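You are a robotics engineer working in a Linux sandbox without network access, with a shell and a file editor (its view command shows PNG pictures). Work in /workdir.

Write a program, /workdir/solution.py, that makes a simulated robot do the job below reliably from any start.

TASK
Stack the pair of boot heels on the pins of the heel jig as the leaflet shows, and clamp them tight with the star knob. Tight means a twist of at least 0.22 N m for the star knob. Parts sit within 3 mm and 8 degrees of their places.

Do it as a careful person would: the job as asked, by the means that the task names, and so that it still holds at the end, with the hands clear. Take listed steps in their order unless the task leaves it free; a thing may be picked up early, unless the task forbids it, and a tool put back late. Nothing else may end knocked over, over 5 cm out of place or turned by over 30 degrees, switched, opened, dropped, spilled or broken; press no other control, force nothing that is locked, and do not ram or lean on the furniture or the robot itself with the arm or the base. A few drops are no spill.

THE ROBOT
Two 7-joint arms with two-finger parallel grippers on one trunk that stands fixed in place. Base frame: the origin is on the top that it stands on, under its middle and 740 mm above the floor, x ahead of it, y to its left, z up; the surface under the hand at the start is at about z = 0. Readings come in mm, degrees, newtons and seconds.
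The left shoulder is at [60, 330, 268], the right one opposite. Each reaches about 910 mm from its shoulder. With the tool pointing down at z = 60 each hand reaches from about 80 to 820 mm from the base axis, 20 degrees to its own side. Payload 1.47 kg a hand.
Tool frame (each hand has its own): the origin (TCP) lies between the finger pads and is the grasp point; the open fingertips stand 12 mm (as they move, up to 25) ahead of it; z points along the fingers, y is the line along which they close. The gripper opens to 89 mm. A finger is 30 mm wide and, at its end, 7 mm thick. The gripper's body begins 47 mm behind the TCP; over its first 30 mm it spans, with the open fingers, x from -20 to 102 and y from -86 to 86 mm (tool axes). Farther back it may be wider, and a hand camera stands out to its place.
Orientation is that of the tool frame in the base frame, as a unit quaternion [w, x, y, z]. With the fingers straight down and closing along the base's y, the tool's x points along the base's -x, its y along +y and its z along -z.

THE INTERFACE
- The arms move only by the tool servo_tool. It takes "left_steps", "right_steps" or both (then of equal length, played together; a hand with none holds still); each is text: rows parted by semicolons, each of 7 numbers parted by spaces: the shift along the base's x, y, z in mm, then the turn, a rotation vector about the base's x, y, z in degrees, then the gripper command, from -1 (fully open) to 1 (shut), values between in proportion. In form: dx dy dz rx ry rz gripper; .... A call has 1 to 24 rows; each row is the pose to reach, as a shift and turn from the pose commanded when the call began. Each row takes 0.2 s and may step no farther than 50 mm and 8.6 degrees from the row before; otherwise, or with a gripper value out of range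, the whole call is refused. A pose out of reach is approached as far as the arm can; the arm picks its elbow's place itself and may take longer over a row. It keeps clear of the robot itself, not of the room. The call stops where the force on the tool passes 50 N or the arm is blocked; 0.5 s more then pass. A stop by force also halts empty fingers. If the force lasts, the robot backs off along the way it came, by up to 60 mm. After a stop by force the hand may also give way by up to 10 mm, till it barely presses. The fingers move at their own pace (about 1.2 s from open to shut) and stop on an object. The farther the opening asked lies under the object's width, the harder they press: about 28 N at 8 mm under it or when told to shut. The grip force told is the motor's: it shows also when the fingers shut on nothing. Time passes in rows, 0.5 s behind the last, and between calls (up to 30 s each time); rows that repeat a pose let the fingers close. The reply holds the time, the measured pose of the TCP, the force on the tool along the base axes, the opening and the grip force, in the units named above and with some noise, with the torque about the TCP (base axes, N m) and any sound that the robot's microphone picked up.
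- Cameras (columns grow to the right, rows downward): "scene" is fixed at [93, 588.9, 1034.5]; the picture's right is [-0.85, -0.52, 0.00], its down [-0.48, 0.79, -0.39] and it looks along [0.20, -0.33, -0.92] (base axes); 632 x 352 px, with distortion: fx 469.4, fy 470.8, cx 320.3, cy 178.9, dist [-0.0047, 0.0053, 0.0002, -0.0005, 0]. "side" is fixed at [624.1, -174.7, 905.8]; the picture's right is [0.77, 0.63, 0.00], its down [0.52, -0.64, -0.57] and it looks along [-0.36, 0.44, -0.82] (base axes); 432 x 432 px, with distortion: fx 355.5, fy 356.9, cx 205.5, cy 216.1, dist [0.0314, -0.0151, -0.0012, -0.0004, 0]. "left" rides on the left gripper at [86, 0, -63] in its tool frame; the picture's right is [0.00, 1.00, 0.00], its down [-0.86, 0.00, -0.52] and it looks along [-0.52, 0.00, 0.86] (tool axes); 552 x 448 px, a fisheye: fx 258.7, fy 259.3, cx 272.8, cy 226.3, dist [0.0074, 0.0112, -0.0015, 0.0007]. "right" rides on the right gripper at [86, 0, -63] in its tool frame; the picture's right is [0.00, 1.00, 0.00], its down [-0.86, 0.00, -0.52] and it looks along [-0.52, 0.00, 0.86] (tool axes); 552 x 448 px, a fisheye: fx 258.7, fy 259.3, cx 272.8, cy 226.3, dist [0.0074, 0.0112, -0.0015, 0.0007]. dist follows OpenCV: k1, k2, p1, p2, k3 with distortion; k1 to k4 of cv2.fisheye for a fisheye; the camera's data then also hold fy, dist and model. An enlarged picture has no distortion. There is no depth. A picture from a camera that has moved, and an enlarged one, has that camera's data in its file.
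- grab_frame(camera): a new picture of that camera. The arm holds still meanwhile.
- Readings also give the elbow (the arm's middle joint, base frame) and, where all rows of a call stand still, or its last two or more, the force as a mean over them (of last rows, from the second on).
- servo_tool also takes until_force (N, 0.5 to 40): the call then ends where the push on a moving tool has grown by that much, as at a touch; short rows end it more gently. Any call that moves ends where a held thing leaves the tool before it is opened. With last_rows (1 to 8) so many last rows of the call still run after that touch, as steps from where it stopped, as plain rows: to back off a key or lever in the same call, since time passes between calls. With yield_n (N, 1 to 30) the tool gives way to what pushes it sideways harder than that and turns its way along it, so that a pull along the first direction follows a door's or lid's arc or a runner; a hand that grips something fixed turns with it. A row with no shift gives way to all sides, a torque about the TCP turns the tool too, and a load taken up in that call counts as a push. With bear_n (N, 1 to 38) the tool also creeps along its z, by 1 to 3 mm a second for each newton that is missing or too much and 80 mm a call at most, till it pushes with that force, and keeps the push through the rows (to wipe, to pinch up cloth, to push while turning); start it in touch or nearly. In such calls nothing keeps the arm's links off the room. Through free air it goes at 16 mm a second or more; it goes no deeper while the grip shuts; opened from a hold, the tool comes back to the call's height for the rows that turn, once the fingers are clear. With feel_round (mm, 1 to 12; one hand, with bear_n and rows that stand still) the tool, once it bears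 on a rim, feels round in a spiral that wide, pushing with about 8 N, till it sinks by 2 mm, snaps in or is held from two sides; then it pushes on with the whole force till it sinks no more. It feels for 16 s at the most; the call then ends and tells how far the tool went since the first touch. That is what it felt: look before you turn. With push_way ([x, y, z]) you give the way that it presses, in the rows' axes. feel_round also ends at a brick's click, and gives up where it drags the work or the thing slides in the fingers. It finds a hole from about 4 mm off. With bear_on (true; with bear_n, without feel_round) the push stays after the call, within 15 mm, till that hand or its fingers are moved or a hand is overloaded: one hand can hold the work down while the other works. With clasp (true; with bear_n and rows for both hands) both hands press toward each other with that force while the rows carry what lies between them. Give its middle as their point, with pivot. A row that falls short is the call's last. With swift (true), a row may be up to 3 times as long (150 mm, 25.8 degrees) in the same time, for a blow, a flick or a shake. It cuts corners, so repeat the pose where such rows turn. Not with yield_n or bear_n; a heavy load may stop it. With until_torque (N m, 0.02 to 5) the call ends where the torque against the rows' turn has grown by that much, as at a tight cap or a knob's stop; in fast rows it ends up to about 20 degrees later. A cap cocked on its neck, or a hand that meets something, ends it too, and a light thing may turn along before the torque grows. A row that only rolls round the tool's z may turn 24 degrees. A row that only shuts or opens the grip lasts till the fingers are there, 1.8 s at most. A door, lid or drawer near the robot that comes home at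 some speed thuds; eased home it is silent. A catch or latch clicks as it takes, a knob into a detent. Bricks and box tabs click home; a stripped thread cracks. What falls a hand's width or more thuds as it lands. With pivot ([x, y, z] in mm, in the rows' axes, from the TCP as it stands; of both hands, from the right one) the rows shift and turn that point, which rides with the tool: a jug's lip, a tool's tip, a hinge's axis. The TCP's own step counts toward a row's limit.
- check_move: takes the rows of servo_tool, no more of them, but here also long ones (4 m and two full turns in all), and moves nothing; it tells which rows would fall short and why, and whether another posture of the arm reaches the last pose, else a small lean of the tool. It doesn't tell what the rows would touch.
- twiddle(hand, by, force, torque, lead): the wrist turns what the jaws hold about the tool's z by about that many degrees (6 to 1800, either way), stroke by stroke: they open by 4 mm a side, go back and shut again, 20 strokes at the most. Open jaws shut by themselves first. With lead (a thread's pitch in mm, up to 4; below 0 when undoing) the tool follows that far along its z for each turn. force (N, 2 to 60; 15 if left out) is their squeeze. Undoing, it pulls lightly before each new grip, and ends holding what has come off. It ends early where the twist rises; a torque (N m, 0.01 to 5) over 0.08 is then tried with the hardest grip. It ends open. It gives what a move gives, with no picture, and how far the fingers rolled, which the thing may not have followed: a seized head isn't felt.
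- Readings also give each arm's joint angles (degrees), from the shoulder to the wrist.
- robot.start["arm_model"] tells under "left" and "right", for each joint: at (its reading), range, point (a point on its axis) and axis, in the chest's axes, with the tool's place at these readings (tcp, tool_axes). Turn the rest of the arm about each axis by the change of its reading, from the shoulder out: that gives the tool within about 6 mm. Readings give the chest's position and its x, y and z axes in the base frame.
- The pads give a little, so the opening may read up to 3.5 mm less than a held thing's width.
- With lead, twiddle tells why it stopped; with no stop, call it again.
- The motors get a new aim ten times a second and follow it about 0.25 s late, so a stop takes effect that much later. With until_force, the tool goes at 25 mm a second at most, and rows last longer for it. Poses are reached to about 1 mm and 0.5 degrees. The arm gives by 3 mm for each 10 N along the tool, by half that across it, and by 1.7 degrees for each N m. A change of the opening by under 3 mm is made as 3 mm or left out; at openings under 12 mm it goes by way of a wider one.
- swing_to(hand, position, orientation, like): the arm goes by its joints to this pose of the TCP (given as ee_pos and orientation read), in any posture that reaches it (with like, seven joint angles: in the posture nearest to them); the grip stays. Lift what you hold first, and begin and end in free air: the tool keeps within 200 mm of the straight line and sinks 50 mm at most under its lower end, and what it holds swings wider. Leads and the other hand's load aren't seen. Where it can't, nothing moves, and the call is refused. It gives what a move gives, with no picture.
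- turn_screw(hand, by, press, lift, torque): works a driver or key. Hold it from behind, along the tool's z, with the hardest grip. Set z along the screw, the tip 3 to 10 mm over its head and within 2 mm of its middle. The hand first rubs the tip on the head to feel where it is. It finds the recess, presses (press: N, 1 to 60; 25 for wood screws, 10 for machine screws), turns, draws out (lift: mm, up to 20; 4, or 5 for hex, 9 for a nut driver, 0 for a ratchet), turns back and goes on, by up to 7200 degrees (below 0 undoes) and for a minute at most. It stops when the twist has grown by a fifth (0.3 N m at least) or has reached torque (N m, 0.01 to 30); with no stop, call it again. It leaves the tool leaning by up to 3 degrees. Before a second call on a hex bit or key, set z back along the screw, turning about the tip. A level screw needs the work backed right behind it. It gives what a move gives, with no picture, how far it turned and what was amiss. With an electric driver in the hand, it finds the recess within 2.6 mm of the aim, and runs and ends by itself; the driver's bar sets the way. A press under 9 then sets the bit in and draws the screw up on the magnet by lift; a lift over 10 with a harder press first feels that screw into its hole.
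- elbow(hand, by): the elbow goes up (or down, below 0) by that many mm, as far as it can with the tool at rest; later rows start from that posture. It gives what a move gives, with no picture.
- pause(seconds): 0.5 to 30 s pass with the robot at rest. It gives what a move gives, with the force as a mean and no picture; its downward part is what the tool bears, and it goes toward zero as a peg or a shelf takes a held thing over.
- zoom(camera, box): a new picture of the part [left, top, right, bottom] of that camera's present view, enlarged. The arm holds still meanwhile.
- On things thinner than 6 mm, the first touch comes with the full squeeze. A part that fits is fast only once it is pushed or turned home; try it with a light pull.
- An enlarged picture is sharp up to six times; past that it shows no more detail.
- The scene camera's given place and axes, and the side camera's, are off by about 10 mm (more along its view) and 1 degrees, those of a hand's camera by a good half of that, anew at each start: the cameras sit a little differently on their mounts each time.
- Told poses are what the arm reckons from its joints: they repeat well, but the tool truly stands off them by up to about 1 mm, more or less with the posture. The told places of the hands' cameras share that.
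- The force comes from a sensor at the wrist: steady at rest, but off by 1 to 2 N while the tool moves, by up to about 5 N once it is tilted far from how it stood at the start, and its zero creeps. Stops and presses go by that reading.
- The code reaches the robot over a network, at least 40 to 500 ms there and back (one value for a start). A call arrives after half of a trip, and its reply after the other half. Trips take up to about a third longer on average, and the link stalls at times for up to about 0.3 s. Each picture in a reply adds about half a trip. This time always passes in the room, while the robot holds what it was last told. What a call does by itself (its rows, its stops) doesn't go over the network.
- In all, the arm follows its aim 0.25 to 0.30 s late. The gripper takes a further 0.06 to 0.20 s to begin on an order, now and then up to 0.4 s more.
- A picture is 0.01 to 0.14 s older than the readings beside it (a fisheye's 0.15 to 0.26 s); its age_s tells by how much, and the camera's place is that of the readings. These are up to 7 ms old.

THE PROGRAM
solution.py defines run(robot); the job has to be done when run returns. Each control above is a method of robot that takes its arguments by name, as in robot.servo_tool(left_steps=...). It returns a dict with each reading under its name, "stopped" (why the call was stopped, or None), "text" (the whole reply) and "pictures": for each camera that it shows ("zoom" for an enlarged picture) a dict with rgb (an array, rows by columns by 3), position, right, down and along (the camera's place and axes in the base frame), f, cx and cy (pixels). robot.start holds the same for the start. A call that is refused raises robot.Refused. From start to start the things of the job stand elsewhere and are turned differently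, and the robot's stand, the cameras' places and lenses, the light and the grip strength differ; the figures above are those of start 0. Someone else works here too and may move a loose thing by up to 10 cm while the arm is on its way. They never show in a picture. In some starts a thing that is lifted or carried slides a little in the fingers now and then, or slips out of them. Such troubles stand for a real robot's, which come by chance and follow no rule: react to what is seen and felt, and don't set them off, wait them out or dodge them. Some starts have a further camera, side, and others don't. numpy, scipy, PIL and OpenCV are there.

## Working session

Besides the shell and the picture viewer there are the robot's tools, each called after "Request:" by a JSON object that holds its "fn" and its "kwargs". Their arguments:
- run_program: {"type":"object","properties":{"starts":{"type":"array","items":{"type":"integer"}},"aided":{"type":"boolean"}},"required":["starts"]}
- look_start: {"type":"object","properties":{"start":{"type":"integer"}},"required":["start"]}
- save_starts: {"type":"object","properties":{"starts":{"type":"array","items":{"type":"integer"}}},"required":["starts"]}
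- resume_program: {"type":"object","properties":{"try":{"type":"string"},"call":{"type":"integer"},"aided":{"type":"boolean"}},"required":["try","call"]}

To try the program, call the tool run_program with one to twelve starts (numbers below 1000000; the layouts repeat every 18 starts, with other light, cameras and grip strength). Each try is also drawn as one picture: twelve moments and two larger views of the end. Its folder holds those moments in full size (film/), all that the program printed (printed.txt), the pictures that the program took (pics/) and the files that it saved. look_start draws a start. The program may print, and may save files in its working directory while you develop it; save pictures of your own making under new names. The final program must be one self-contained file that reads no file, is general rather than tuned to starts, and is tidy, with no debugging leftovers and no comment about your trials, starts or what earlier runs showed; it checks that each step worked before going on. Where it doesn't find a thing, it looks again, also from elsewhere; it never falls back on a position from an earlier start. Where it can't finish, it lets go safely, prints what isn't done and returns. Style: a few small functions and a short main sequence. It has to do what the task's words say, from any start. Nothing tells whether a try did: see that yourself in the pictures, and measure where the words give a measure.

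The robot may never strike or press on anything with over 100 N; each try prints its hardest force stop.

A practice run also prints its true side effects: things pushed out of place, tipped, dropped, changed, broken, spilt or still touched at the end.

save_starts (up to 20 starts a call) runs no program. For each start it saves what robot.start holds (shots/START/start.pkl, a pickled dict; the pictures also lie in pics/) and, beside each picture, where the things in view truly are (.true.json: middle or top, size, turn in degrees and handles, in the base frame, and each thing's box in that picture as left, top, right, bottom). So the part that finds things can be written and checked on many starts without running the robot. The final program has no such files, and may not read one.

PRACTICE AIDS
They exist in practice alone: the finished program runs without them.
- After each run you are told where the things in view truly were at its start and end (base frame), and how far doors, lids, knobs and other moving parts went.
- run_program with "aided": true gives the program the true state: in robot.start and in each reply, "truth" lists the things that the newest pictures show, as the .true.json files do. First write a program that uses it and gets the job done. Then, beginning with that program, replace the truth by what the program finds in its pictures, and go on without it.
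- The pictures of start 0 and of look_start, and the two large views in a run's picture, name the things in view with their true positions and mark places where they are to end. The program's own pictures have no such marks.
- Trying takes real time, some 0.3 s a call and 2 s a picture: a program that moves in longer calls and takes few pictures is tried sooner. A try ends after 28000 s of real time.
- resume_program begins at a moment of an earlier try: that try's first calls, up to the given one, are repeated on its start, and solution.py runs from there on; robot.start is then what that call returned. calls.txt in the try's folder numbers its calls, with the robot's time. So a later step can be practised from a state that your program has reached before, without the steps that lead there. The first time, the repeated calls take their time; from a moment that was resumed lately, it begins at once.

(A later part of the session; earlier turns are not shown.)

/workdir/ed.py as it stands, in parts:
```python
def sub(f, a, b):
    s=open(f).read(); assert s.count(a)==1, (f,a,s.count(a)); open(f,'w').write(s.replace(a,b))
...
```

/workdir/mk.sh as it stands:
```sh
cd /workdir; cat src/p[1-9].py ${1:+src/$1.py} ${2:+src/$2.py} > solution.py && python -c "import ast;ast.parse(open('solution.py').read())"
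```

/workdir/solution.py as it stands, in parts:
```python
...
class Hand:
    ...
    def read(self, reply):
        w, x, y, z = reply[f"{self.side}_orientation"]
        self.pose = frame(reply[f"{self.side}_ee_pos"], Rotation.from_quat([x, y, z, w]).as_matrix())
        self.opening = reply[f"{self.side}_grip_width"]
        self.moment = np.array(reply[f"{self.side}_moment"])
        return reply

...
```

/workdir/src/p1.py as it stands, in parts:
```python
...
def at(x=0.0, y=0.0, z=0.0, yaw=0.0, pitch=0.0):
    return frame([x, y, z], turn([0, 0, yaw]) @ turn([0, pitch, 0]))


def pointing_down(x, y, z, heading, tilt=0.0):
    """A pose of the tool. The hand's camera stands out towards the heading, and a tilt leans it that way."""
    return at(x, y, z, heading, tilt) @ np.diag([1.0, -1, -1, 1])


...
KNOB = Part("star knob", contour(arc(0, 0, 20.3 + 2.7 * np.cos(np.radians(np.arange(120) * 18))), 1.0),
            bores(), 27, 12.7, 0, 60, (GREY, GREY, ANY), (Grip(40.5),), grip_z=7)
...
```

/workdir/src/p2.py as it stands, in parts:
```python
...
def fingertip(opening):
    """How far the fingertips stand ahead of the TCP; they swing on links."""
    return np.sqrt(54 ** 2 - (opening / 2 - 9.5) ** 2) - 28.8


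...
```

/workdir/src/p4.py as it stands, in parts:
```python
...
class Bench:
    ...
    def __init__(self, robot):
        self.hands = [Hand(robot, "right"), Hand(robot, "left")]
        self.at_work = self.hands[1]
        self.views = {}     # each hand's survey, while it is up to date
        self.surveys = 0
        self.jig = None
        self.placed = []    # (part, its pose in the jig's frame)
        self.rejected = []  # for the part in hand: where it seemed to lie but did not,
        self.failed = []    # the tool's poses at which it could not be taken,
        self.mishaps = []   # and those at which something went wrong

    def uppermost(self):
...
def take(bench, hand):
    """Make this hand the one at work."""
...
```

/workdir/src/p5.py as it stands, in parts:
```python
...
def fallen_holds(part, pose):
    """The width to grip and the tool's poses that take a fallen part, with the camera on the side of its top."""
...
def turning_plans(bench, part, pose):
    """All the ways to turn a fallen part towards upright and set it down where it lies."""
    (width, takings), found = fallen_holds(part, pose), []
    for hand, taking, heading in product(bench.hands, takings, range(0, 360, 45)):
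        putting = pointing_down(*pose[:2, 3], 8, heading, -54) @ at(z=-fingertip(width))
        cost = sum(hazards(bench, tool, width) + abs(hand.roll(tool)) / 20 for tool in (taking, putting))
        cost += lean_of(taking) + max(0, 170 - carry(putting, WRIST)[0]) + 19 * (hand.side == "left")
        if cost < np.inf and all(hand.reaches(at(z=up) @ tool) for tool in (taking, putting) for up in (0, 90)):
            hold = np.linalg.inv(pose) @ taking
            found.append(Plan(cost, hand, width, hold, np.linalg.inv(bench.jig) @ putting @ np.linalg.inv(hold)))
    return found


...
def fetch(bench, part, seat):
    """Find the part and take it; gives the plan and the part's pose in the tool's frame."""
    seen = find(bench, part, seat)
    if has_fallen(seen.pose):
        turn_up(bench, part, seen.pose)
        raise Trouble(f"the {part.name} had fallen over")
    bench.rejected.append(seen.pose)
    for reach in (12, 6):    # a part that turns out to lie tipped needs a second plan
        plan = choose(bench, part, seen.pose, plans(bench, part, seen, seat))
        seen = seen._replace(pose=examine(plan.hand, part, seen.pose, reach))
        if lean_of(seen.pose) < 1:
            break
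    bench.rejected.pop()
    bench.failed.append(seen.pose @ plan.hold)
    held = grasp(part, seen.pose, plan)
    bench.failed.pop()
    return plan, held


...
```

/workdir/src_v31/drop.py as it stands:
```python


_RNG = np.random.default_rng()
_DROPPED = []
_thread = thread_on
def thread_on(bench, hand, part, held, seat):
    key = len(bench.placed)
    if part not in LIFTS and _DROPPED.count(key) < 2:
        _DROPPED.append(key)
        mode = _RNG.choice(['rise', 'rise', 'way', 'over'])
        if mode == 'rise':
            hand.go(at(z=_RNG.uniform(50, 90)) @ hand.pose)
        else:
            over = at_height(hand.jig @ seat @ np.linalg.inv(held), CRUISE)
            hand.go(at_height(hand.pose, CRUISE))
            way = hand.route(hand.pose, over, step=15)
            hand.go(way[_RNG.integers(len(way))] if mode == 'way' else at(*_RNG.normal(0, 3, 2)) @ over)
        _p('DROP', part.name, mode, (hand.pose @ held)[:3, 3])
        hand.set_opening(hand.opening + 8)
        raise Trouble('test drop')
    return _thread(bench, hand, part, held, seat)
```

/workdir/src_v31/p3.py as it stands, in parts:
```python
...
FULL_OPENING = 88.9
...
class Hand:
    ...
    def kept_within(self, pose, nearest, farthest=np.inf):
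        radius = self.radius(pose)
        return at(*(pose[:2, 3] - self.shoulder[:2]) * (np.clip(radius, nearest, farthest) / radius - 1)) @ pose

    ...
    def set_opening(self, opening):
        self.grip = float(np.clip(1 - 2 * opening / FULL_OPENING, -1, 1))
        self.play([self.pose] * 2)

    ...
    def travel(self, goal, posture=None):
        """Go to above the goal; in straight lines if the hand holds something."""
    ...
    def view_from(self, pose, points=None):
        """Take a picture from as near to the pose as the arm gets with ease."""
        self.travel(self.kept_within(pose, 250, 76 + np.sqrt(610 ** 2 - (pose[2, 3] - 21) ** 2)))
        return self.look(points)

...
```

View /workdir/v/m.png

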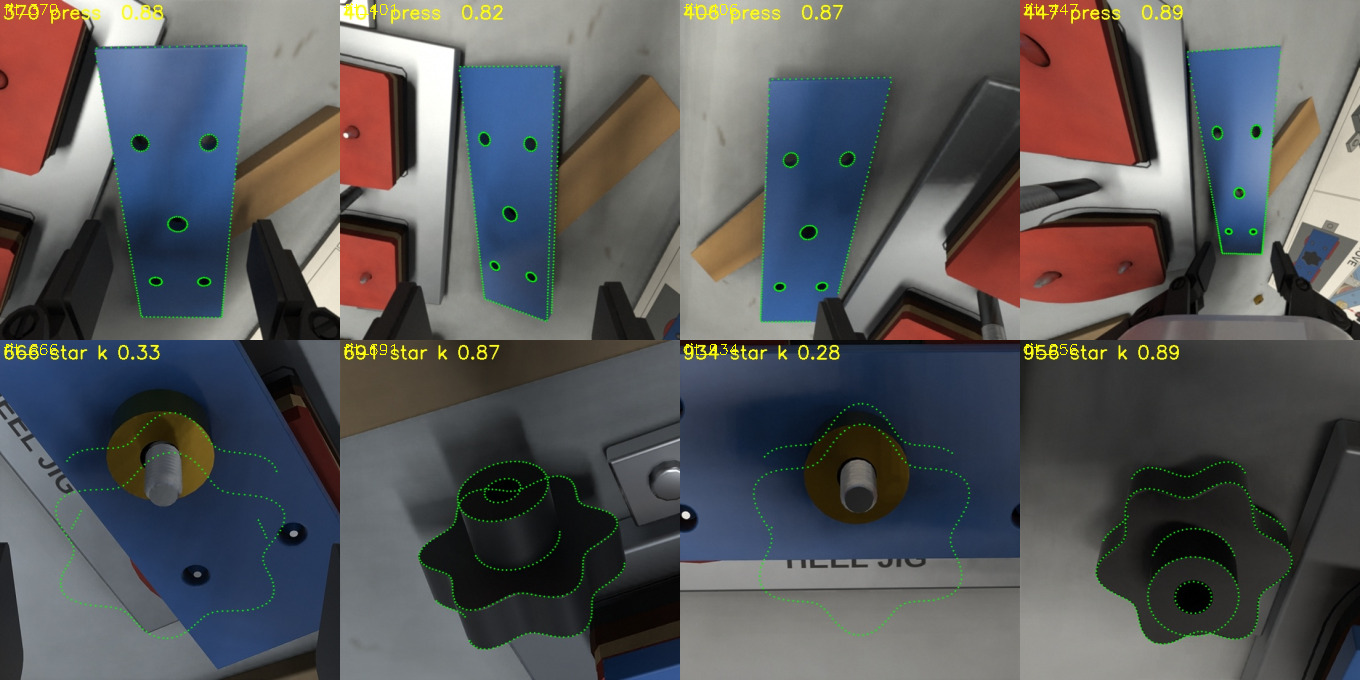

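```bash
cd /workdir && d=runs/036_start3; awk '/DROP star/{c++} c>=2' $d/dbg.txt | grep -vE "survey|!! (fetch)|seated|stopped|FALLEN" | cut -c1-130 | head -36
```

```text
776  1176 DROP star knob rise [ 316.06 -129.     45.85]
807  1221 FIND star knob 0.91 [ 306.2  -160.89    8.52] 132
810  1241   plan right cost 5 w 45.90303074892045 head 87 tilt 55 seat 90
811  1245   feel left [-0.04 -0.45  0.56] F [-0.3  0.1 -0.3]
815  1256   feel left [ 0.4  -0.   19.09] F [ 0.6 -0.7  0. ]
817  1258   TURNED
914  1460 FIND star knob 0.72 [ 302.   -113.74    0.  ] 47
917  1465   plan right cost 1 w 40.5 head -13 tilt 0 seat 60
919  1466   exam 0.83 [ 304.47 -118.29   -8.21] [ -1.64  -4.91  -8.21  -7.32 -12.9   -0.86] lean 15
922  1471   plan right cost 24 w 40.5 head -15 tilt 0 seat 60
924  1472   exam 0.86 [ 304.35 -118.54   -8.21] [-0.25 -0.09  0.05 -0.14 -0.08  0.2 ] lean 15
926  1477   feel left [-0.12  0.25 12.76] F [-0.8 -0.9  0.9]
926  1477   !! grasp something is in the way above the star knob
956  1520 FIND star knob 0.89 [ 293.79 -121.44   31.19] -133
959  1542   plan right cost 31 w 19.98920625028839 head 17 tilt 40 seat 90
960  1546   feel left [-0.19 -0.2  -0.03] F [-0.3 -0.4 -0.1]
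964  1559   feel left [ 0.01  1.13 16.69] F [ 0.2 -0.7 -1.7]
966  1562   TURNED
995  1604 FIND star knob 0.78 [ 291.39 -124.08   19.57] -171
998  1625   plan right cost 8 w 45.90303074892045 head 99 tilt 90 seat 135
999  1628   feel left [-0.35  0.27 28.8 ] F [-0.6 -0.3  1.2]
999  1628   !! turn_up something is in the way beside the star knob
1029  1670 FIND star knob 0.81 [ 291.47 -124.19   19.5 ] -172
1032  1690   plan right cost 158 w 45.90303074892045 head 99 tilt 90 seat 135
1033  1693   feel left [-0.04  0.28 29.05] F [-0.7 -0.3  0.8]
1033  1693   !! turn_up something is in the way beside the star knob
1063  1735 FIND star knob 0.80 [ 291.45 -124.47   19.33] -172
1066  1753   plan right cost 308 w 45.90303074892045 head 99 tilt 90 seat 135
1067  1756   feel left [-0.35 -0.24 29.14] F [-0.3  0.   0.7]
1067  1756   !! turn_up something is in the way beside the star knob
1097  1796 FIND star knob 0.81 [ 291.65 -124.37   19.64] -172
1100  1814   plan right cost 458 w 45.90303074892045 head 98 tilt 90 seat 135
1101  1818   feel left [ 0.66  0.34 29.1 ] F [-0.7  0.5  1.1]
1101  1818   !! turn_up something is in the way beside the star knob
1132  1861 FIND star knob 0.80 [ 291.42 -124.35   19.6 ] -171
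1135  1879   plan right cost 608 w 45.90303074892045 head 99 tilt 90 seat 135
```

```bash
cd /workdir && python - <<'E'
from ed import *
sub('src/p4.py','''        self.rejected = []  # for the part in hand: where it seemed to lie but did not,
        self.failed = []    # the tool's poses at which it could not be taken,
        self.mishaps = []   # and those at which something went wrong
''','''        self.homes = {}     # where each kind of part was first taken from
        self.rejected = []  # for the part in hand: where it seemed to lie but did not,
        self.failed = []    # the tool's poses at which it could not be taken,
        self.mishaps = []   # and those at which something went wrong
''')
sub('src/p5.py','''    """All the ways to turn a fallen part towards upright and set it down where it lies."""
    (width, takings), found = fallen_holds(part, pose), []
    for hand, taking, heading in product(bench.hands, takings, range(0, 360, 45)):
        putting = pointing_down(*pose[:2, 3], 8, heading, -54) @ at(z=-fingertip(width))''','''    """All the ways to turn a fallen part towards upright and set it down where it came from."""
    (width, takings), home, found = fallen_holds(part, pose), bench.homes.get(part, pose), []
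    for hand, taking, heading in product(bench.hands, takings, range(0, 360, 45)):
        putting = pointing_down(*home[:2, 3], 8, heading, -54) @ at(z=-fingertip(width))''')
sub('src/p5.py','''    bench.failed.pop()
    return plan, held''','''    bench.failed.pop()
    bench.homes.setdefault(part, seen.pose)
    return plan, held''')
sub('src/drop.py',"_DROPPED.count(key) < 2","_DROPPED.count(key) < 1 + (part is KNOB)")
sub('src/drop.py',"['rise', 'rise', 'way', 'over']","['rise', 'way', 'way', 'way', 'over']")
E
grep -n "stale\|bench.surveys" src/p4.py; sed -n '/^def survey/,/^def sightings/p' src/p4.py; sh mk.sh dbg drop
```

```text
49:    bench.surveys += hand.side == "right"
50:    x = (380, 330, 280)[bench.surveys % 3]
def survey(bench):
    """Take pictures over the table: with the right hand, then with the left, then anew from other places."""
    if len(bench.views) == 2:
        bench.views.clear()
    hand = bench.hands[len(bench.views)]
    bench.surveys += hand.side == "right"
    x = (380, 330, 280)[bench.surveys % 3]
    poses = [pointing_down(x, y, 290, heading) for y, heading in SURVEY[hand.side]
             if hand.side == "right" or y < bench.jig[1, 3] + BENCH_LEFT]
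    if poses:
        take(bench, hand)
        hand.travel(hand.pose)
        hand.set_opening(FULL_OPENING)
    bench.views[hand.side] = [hand.view_from(pose) for pose in poses]


def sightings(views, part):
```

```bash
cd /workdir && python - <<'E'
from ed import *
sub('src/p4.py','''        take(bench, hand)
        hand.travel(hand.pose)
        hand.set_opening(FULL_OPENING)
''','''        take(bench, hand)
''')
sub('src/p3.py','''        """Take a picture from as near to the pose as the arm gets with ease."""
        self.travel(self.kept_within(pose, 250, 76 + np.sqrt(610 ** 2 - (pose[2, 3] - 21) ** 2)))
''','''        """Take a picture between the wide open fingers, from as near to the pose as the arm gets with ease."""
        self.travel(self.kept_within(pose, 250, 76 + np.sqrt(610 ** 2 - (pose[2, 3] - 21) ** 2)))
        if self.grip > -1:
            self.set_opening(FULL_OPENING)
''')
E
sh mk.sh dbg drop
```

```text
(no output)
```

Request:
{"fn": "run_program", "kwargs": {"starts": [3,12,16,59,7,10]}}

```text
start 3: the program ran to its end; ended at 1069 s after 640 calls; force stops 0; side effects: none; picture: runs/037_start3/film.png
truly, at the start (base frame, mm): rubber top piece middle [340.0, 322.0, 25.0], turned -71.0 degrees; rubber top piece middle [196.0, -300.0, 25.0], turned -89.0 degrees; dark leather lift middle [289.0, 203.0, 24.0], turned -65.0 degrees; dark leather lift middle [200.0, -208.0, 24.0], turned -92.0 degrees; pale leather lift middle [254.0, 288.0, 24.0], turned -68.0 degrees; pale leather lift middle [288.0, -304.0, 24.0], turned -92.0 degrees; fibre seat lift middle [374.0, 237.0, 24.0], turned -68.0 degrees; fibre seat lift middle [291.0, -212.0, 24.0], turned -95.0 degrees; press plate middle [421.0, 41.0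, 18.0], turned -86.0 degrees; brass spacer middle [434.0, -108.0, 5.0], turned 105.0 degrees; star knob middle [386.0, -171.0, 14.0], turned 179.0 degrees; heel leaflet middle [581.0, 39.0, 133.0], turned -88.0 degrees; wooden block middle [421.0, 41.0, 7.0], turned -86.0 degrees; lift board middle [314.0, 262.0, 11.0], turned -68.0 degrees
truly, at the end (base frame, mm): rubber top piece middle [319.0, 33.0, 16.0], turned -90.0 degrees; rubber top piece middle [319.0, -53.0, 15.0], turned -90.0 degrees; dark leather lift middle [319.0, 33.0, 22.0], turned -90.0 degrees; dark leather lift middle [319.0, -53.0, 22.0], turned -90.0 degrees; pale leather lift middle [318.0, 33.0, 28.0], turned -90.0 degrees; pale leather lift middle [318.0, -53.0, 28.0], turned -90.0 degrees; fibre seat lift middle [318.0, 33.0, 34.0], turned -90.0 degrees; fibre seat lift middle [318.0, -53.0, 34.0], turned -90.0 degrees; press plate middle [319.0, -10.0, 41.0], turned -89.0 degrees; brass spacer middle [319.0, -10.0, 50.0], turned 106.0 degrees; star knob middle [318.0, -10.0, 68.0], turned 112.0 degrees
Looking again: test drop.
Looking again: something is in the way above the press plate.
Looking again: test drop.
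Looking again: something is in the way above the brass spacer.
Looking again: something is in the way above the brass spacer.
Looking again: test drop.
Looking again: test drop.
Both heels are stacked and clamped tight.

start 12: the program ran to its end; ended at 1388 s after 746 calls; force stops 0; side effects: none; picture: runs/037_start12/film.png
truly, at the start (base frame, mm): rubber top piece middle [367.0, 276.0, 25.0], turned -90.0 degrees; rubber top piece middle [258.0, -274.0, 25.0], turned -92.0 degrees; dark leather lift middle [280.0, 179.0, 24.0], turned -84.0 degrees; dark leather lift middle [265.0, -182.0, 24.0], turned -95.0 degrees; pale leather lift middle [275.0, 270.0, 24.0], turned -87.0 degrees; pale leather lift middle [349.0, -281.0, 24.0], turned -95.0 degrees; fibre seat lift middle [372.0, 184.0, 24.0], turned -87.0 degrees; fibre seat lift middle [357.0, -190.0, 24.0], turned -98.0 degrees; press plate middle [421.0, 26.0, 18.0], turned -86.0 degrees; brass spacer middle [535.0, -247.0, 5.0], turned -167.0 degrees; star knob middle [475.0, -322.0, 14.0], turned -144.0 degrees; heel leaflet middle [596.0, 37.0, 133.0], turned -93.0 degrees; wooden block middle [421.0, 26.0, 7.0], turned -86.0 degrees; lift board middle [323.0, 227.0, 11.0], turned -87.0 degrees; lift board middle [307.0, -232.0, 11.0], turned -95.0 degrees; die spring middle [421.0, -402.0, 31.0], turned 90.0 degrees
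truly, at the end (base frame, mm): rubber top piece middle [319.0, 33.0, 16.0], turned -89.0 degrees; rubber top piece middle [319.0, -53.0, 15.0], turned -90.0 degrees; dark leather lift middle [319.0, 33.0, 22.0], turned -90.0 degrees; dark leather lift middle [319.0, -53.0, 22.0], turned -89.0 degrees; pale leather lift middle [318.0, 33.0, 28.0], turned -90.0 degrees; pale leather lift middle [319.0, -53.0, 28.0], turned -89.0 degrees; fibre seat lift middle [318.0, 33.0, 34.0], turned -90.0 degrees; fibre seat lift middle [318.0, -53.0, 34.0], turned -89.0 degrees; press plate middle [319.0, -10.0, 41.0], turned -90.0 degrees; brass spacer middle [319.0, -10.0, 50.0], turned 166.0 degrees; star knob middle [318.0, -10.0, 68.0], turned 111.0 degrees
Looking again: test drop.
Looking again: test drop.
Looking again: something is in the way above the brass spacer.
Looking again: something is in the way beside the brass spacer.
Looking again: test drop.
Looking again: test drop.
Looking again: the star knob had fallen over.
Both heels are stacked and clamped tight.

start 16: the program ran to its end; ended at 1227 s after 703 calls; force stops 0; side effects: none; picture: runs/037_start16/film.png
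truly, at the start (base frame, mm): rubber top piece middle [313.0, 256.0, 25.0], turned -122.0 degrees; rubber top piece middle [249.0, -305.0, 25.0], turned -77.0 degrees; dark leather lift middle [188.0, 220.0, 24.0], turned -116.0 degrees; dark leather lift middle [233.0, -214.0, 24.0], turned -80.0 degrees; pale leather lift middle [232.0, 300.0, 24.0], turned -119.0 degrees; pale leather lift middle [339.0, -289.0, 24.0], turned -80.0 degrees; fibre seat lift middle [269.0, 176.0, 24.0], turned -119.0 degrees; fibre seat lift middle [323.0, -198.0, 24.0], turned -83.0 degrees; press plate middle [442.0, 108.0, 18.0], turned -96.0 degrees; brass spacer middle [242.0, -103.0, 5.0], turned 71.0 degrees; star knob middle [438.0, -132.0, 14.0], turned 14.0 degrees; heel leaflet middle [618.0, -29.0, 133.0], turned -93.0 degrees; wooden block middle [442.0, 108.0, 7.0], turned -96.0 degrees; lift board middle [250.0, 238.0, 11.0], turned -119.0 degrees; lift board middle [286.0, -251.0, 11.0], turned -80.0 degrees
truly, at the end (base frame, mm): rubber top piece middle [319.0, 33.0, 16.0], turned -90.0 degrees; rubber top piece middle [319.0, -53.0, 15.0], turned -90.0 degrees; dark leather lift middle [319.0, 33.0, 22.0], turned -90.0 degrees; dark leather lift middle [319.0, -53.0, 22.0], turned -90.0 degrees; pale leather lift middle [318.0, 33.0, 28.0], turned -90.0 degrees; pale leather lift middle [318.0, -53.0, 28.0], turned -90.0 degrees; fibre seat lift middle [318.0, 33.0, 34.0], turned -90.0 degrees; fibre seat lift middle [318.0, -53.0, 34.0], turned -90.0 degrees; press plate middle [318.0, -10.0, 41.0], turned -91.0 degrees; brass spacer middle [318.0, -10.0, 50.0], turned 45.0 degrees; star knob middle [318.0, -10.0, 68.0], turned 39.0 degrees
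Looking again: test drop.
Looking again: test drop.
Looking again: test drop.
Looking again: test drop.
Looking again: the star knob had fallen over.
Looking again: the star knob had fallen over.
Looking again: the star knob had fallen over.
Both heels are stacked and clamped tight.

start 59: the program ran to its end; ended at 1641 s after 940 calls; force stops 0; side effects: none; picture: runs/037_start59/film.png
truly, at the start (base frame, mm): rubber top piece middle [303.0, 350.0, 25.0], turned -90.0 degrees; rubber top piece middle [173.0, -207.0, 25.0], turned -82.0 degrees; dark leather lift middle [217.0, 252.0, 24.0], turned -84.0 degrees; dark leather lift middle [164.0, -116.0, 24.0], turned -85.0 degrees; pale leather lift middle [211.0, 344.0, 24.0], turned -87.0 degrees; pale leather lift middle [264.0, -200.0, 24.0], turned -85.0 degrees; fibre seat lift middle [308.0, 258.0, 24.0], turned -87.0 degrees; fibre seat lift middle [256.0, -108.0, 24.0], turned -88.0 degrees; press plate middle [427.0, 119.0, 18.0], turned -112.0 degrees; brass spacer middle [507.0, -156.0, 5.0], turned -145.0 degrees; star knob middle [357.0, -55.0, 14.0], turned 123.0 degrees; wooden block middle [427.0, 119.0, 7.0], turned -112.0 degrees; heel leaflet middle [619.0, 105.0, 133.0], turned -91.0 degrees; lift board middle [259.0, 301.0, 11.0], turned -87.0 degrees; lift board middle [214.0, -158.0, 11.0], turned -85.0 degrees; die spring middle [421.0, -302.0, 31.0], turned 90.0 degrees
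truly, at the end (base frame, mm): rubber top piece middle [319.0, 134.0, 16.0], turned -90.0 degrees; rubber top piece middle [318.0, 47.0, 15.0], turned -90.0 degrees; dark leather lift middle [319.0, 133.0, 22.0], turned -90.0 degrees; dark leather lift middle [319.0, 47.0, 22.0], turned -90.0 degrees; pale leather lift middle [318.0, 133.0, 28.0], turned -89.0 degrees; pale leather lift middle [318.0, 47.0, 28.0], turned -90.0 degrees; fibre seat lift middle [317.0, 133.0, 34.0], turned -88.0 degrees; fibre seat lift middle [318.0, 47.0, 34.0], turned -91.0 degrees; press plate middle [319.0, 89.0, 41.0], turned -90.0 degrees; brass spacer middle [318.0, 90.0, 50.0], turned 15.0 degrees; star knob middle [318.0, 90.0, 68.0], turned -104.0 degrees
Looking again: test drop.
Looking again: something is in the way beside the press plate.
Looking again: the right arm stopped: stopped in row 4 (right hand): the held thing left the tool; the commanded pose is now the measured one.
Looking again: test drop.
Looking again: the star knob had fallen over.
Looking again: the star knob is not where it was seen.
Looking again: the star knob had fallen over.
Looking again: test drop.
Looking again: the right arm stopped: stopped in row 4 (right hand): the held thing left the tool; the commanded pose is now the measured one.
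Looking again: the star knob had fallen over.
Looking again: the star knob had fallen over.
Looking again: the star knob is not where it was seen.
Looking again: the star knob had fallen over.
Both heels are stacked and clamped tight.

start 7: the program ran to its end; ended at 1736 s after 1104 calls; force stops 0; side effects: none; picture: runs/037_start7/film.png
truly, at the start (base frame, mm): rubber top piece middle [274.0, 412.0, 25.0], turned -80.0 degrees; rubber top piece middle [351.0, -188.0, 25.0], turned -63.0 degrees; dark leather lift middle [205.0, 301.0, 24.0], turned -74.0 degrees; dark leather lift middle [313.0, -104.0, 24.0], turned -66.0 degrees; pale leather lift middle [184.0, 390.0, 24.0], turned -77.0 degrees; pale leather lift middle [434.0, -150.0, 24.0], turned -66.0 degrees; fibre seat lift middle [294.0, 322.0, 24.0], turned -77.0 degrees; fibre seat lift middle [396.0, -66.0, 24.0], turned -69.0 degrees; press plate middle [430.0, 147.0, 18.0], turned -81.0 degrees; brass spacer middle [187.0, -22.0, 5.0], turned 9.0 degrees; star knob middle [443.0, 311.0, 14.0], turned -156.0 degrees; heel leaflet middle [616.0, 104.0, 133.0], turned -92.0 degrees; wooden block middle [430.0, 147.0, 7.0], turned -81.0 degrees; lift board middle [373.0, -127.0, 11.0], turned -66.0 degrees; lift board middle [239.0, 356.0, 11.0], turned -77.0 degrees; die spring middle [421.0, -302.0, 31.0], turned 90.0 degrees
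truly, at the end (base frame, mm): rubber top piece middle [319.0, 133.0, 15.0], turned -90.0 degrees; rubber top piece middle [319.0, 47.0, 15.0], turned -90.0 degrees; dark leather lift middle [319.0, 133.0, 22.0], turned -91.0 degrees; dark leather lift middle [319.0, 47.0, 22.0], turned -90.0 degrees; pale leather lift middle [318.0, 133.0, 28.0], turned -90.0 degrees; pale leather lift middle [318.0, 47.0, 28.0], turned -90.0 degrees; fibre seat lift middle [318.0, 133.0, 34.0], turned -89.0 degrees; fibre seat lift middle [318.0, 47.0, 34.0], turned -90.0 degrees; press plate middle [318.0, 91.0, 41.0], turned -90.0 degrees; brass spacer middle [317.0, 90.0, 50.0], turned -107.0 degrees; star knob middle [147.0, 205.0, 16.0], turned 96.0 degrees
Looking again: test drop.
Looking again: test drop.
Looking again: the brass spacer had fallen over.
Looking again: test drop.
Looking again: the star knob had fallen over.
Looking again: the star knob had fallen over.
Looking again: the star knob had fallen over.
Looking again: test drop.
Looking again: the star knob is not where it was seen.
Stopped: the star knob was not found. Still to do: put on the star knob, tighten the star knob.

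start 10: the program ran to its end; ended at 1088 s after 677 calls; force stops 0; side effects: none; picture: runs/037_start10/film.png
truly, at the start (base frame, mm): rubber top piece middle [312.0, 330.0, 25.0], turned -68.0 degrees; rubber top piece middle [350.0, -296.0, 25.0], turned -74.0 degrees; dark leather lift middle [268.0, 208.0, 24.0], turned -62.0 degrees; dark leather lift middle [329.0, -206.0, 24.0], turned -77.0 degrees; pale leather lift middle [229.0, 291.0, 24.0], turned -65.0 degrees; pale leather lift middle [439.0, -275.0, 24.0], turned -77.0 degrees; fibre seat lift middle [351.0, 247.0, 24.0], turned -65.0 degrees; fibre seat lift middle [418.0, -185.0, 24.0], turned -80.0 degrees; press plate middle [436.0, 33.0, 18.0], turned -92.0 degrees; brass spacer middle [496.0, -56.0, 5.0], turned 159.0 degrees; star knob middle [91.0, -201.0, 14.0], turned -58.0 degrees; heel leaflet middle [626.0, -20.0, 133.0], turned -90.0 degrees; wooden block middle [436.0, 33.0, 7.0], turned -92.0 degrees; lift board middle [290.0, 269.0, 11.0], turned -65.0 degrees; lift board middle [383.0, -241.0, 11.0], turned -77.0 degrees
truly, at the end (base frame, mm): rubber top piece middle [319.0, 33.0, 16.0], turned -90.0 degrees; rubber top piece middle [318.0, -53.0, 15.0], turned -89.0 degrees; dark leather lift middle [319.0, 33.0, 22.0], turned -88.0 degrees; dark leather lift middle [319.0, -53.0, 22.0], turned -90.0 degrees; pale leather lift middle [318.0, 33.0, 28.0], turned -90.0 degrees; pale leather lift middle [318.0, -53.0, 28.0], turned -89.0 degrees; fibre seat lift middle [318.0, 33.0, 34.0], turned -90.0 degrees; fibre seat lift middle [318.0, -53.0, 34.0], turned -89.0 degrees; press plate middle [317.0, -11.0, 41.0], turned -89.0 degrees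; brass spacer middle [318.0, -11.0, 50.0], turned 173.0 degrees; star knob middle [318.0, -10.0, 68.0], turned -126.0 degrees
Looking again: the right arm stopped: stopped in row 4 (right hand): the held thing left the tool; the commanded pose is now the measured one.
Looking again: test drop.
Looking again: something is in the way beside the press plate.
Looking again: the right arm stopped: stopped in row 4 (right hand): the held thing left the tool; the commanded pose is now the measured one.
Looking again: the brass spacer is not where it was seen.
Looking again: test drop.
Looking again: test drop.
Both heels are stacked and clamped tight.
```

```bash
cd /workdir && sh mk.sh && cp -r src src_v37 && cp solution.py final_v37.py && wc -l solution.py && awk 'length>120' solution.py; python - <<'E'
import ast,re,collections
s=open('solution.py').read(); t=ast.parse(s)
names=[n.name for n in ast.walk(t) if isinstance(n,(ast.FunctionDef,ast.ClassDef))]
for n in t.body:
    if isinstance(n,ast.Assign):
        names+=[x.id for tt in n.targets for x in ast.walk(tt) if isinstance(x,ast.Name)]
    if isinstance(n,(ast.Import,ast.ImportFrom)): names+=[a.asname or a.name for a in n.names]
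print('used once:',[n for n in names if len(re.findall(r'\b'+n+r'\b',s))<2])
print(sorted(((n.end_lineno-n.lineno+1,n.name) for n in ast.walk(t) if isinstance(n,ast.FunctionDef)),reverse=True)[:8])
print(re.findall(r'open\(|pickle|truth|dbg|trial|\bstart \d',s))
E
```

```text
1065 solution.py
used once: []
[(21, 'spot'), (20, 'thread_on'), (19, 'stack'), (19, 'run'), (19, 'grasp'), (19, 'clamp'), (18, 'fetch'), (17, 'match_edges')]
[]
```

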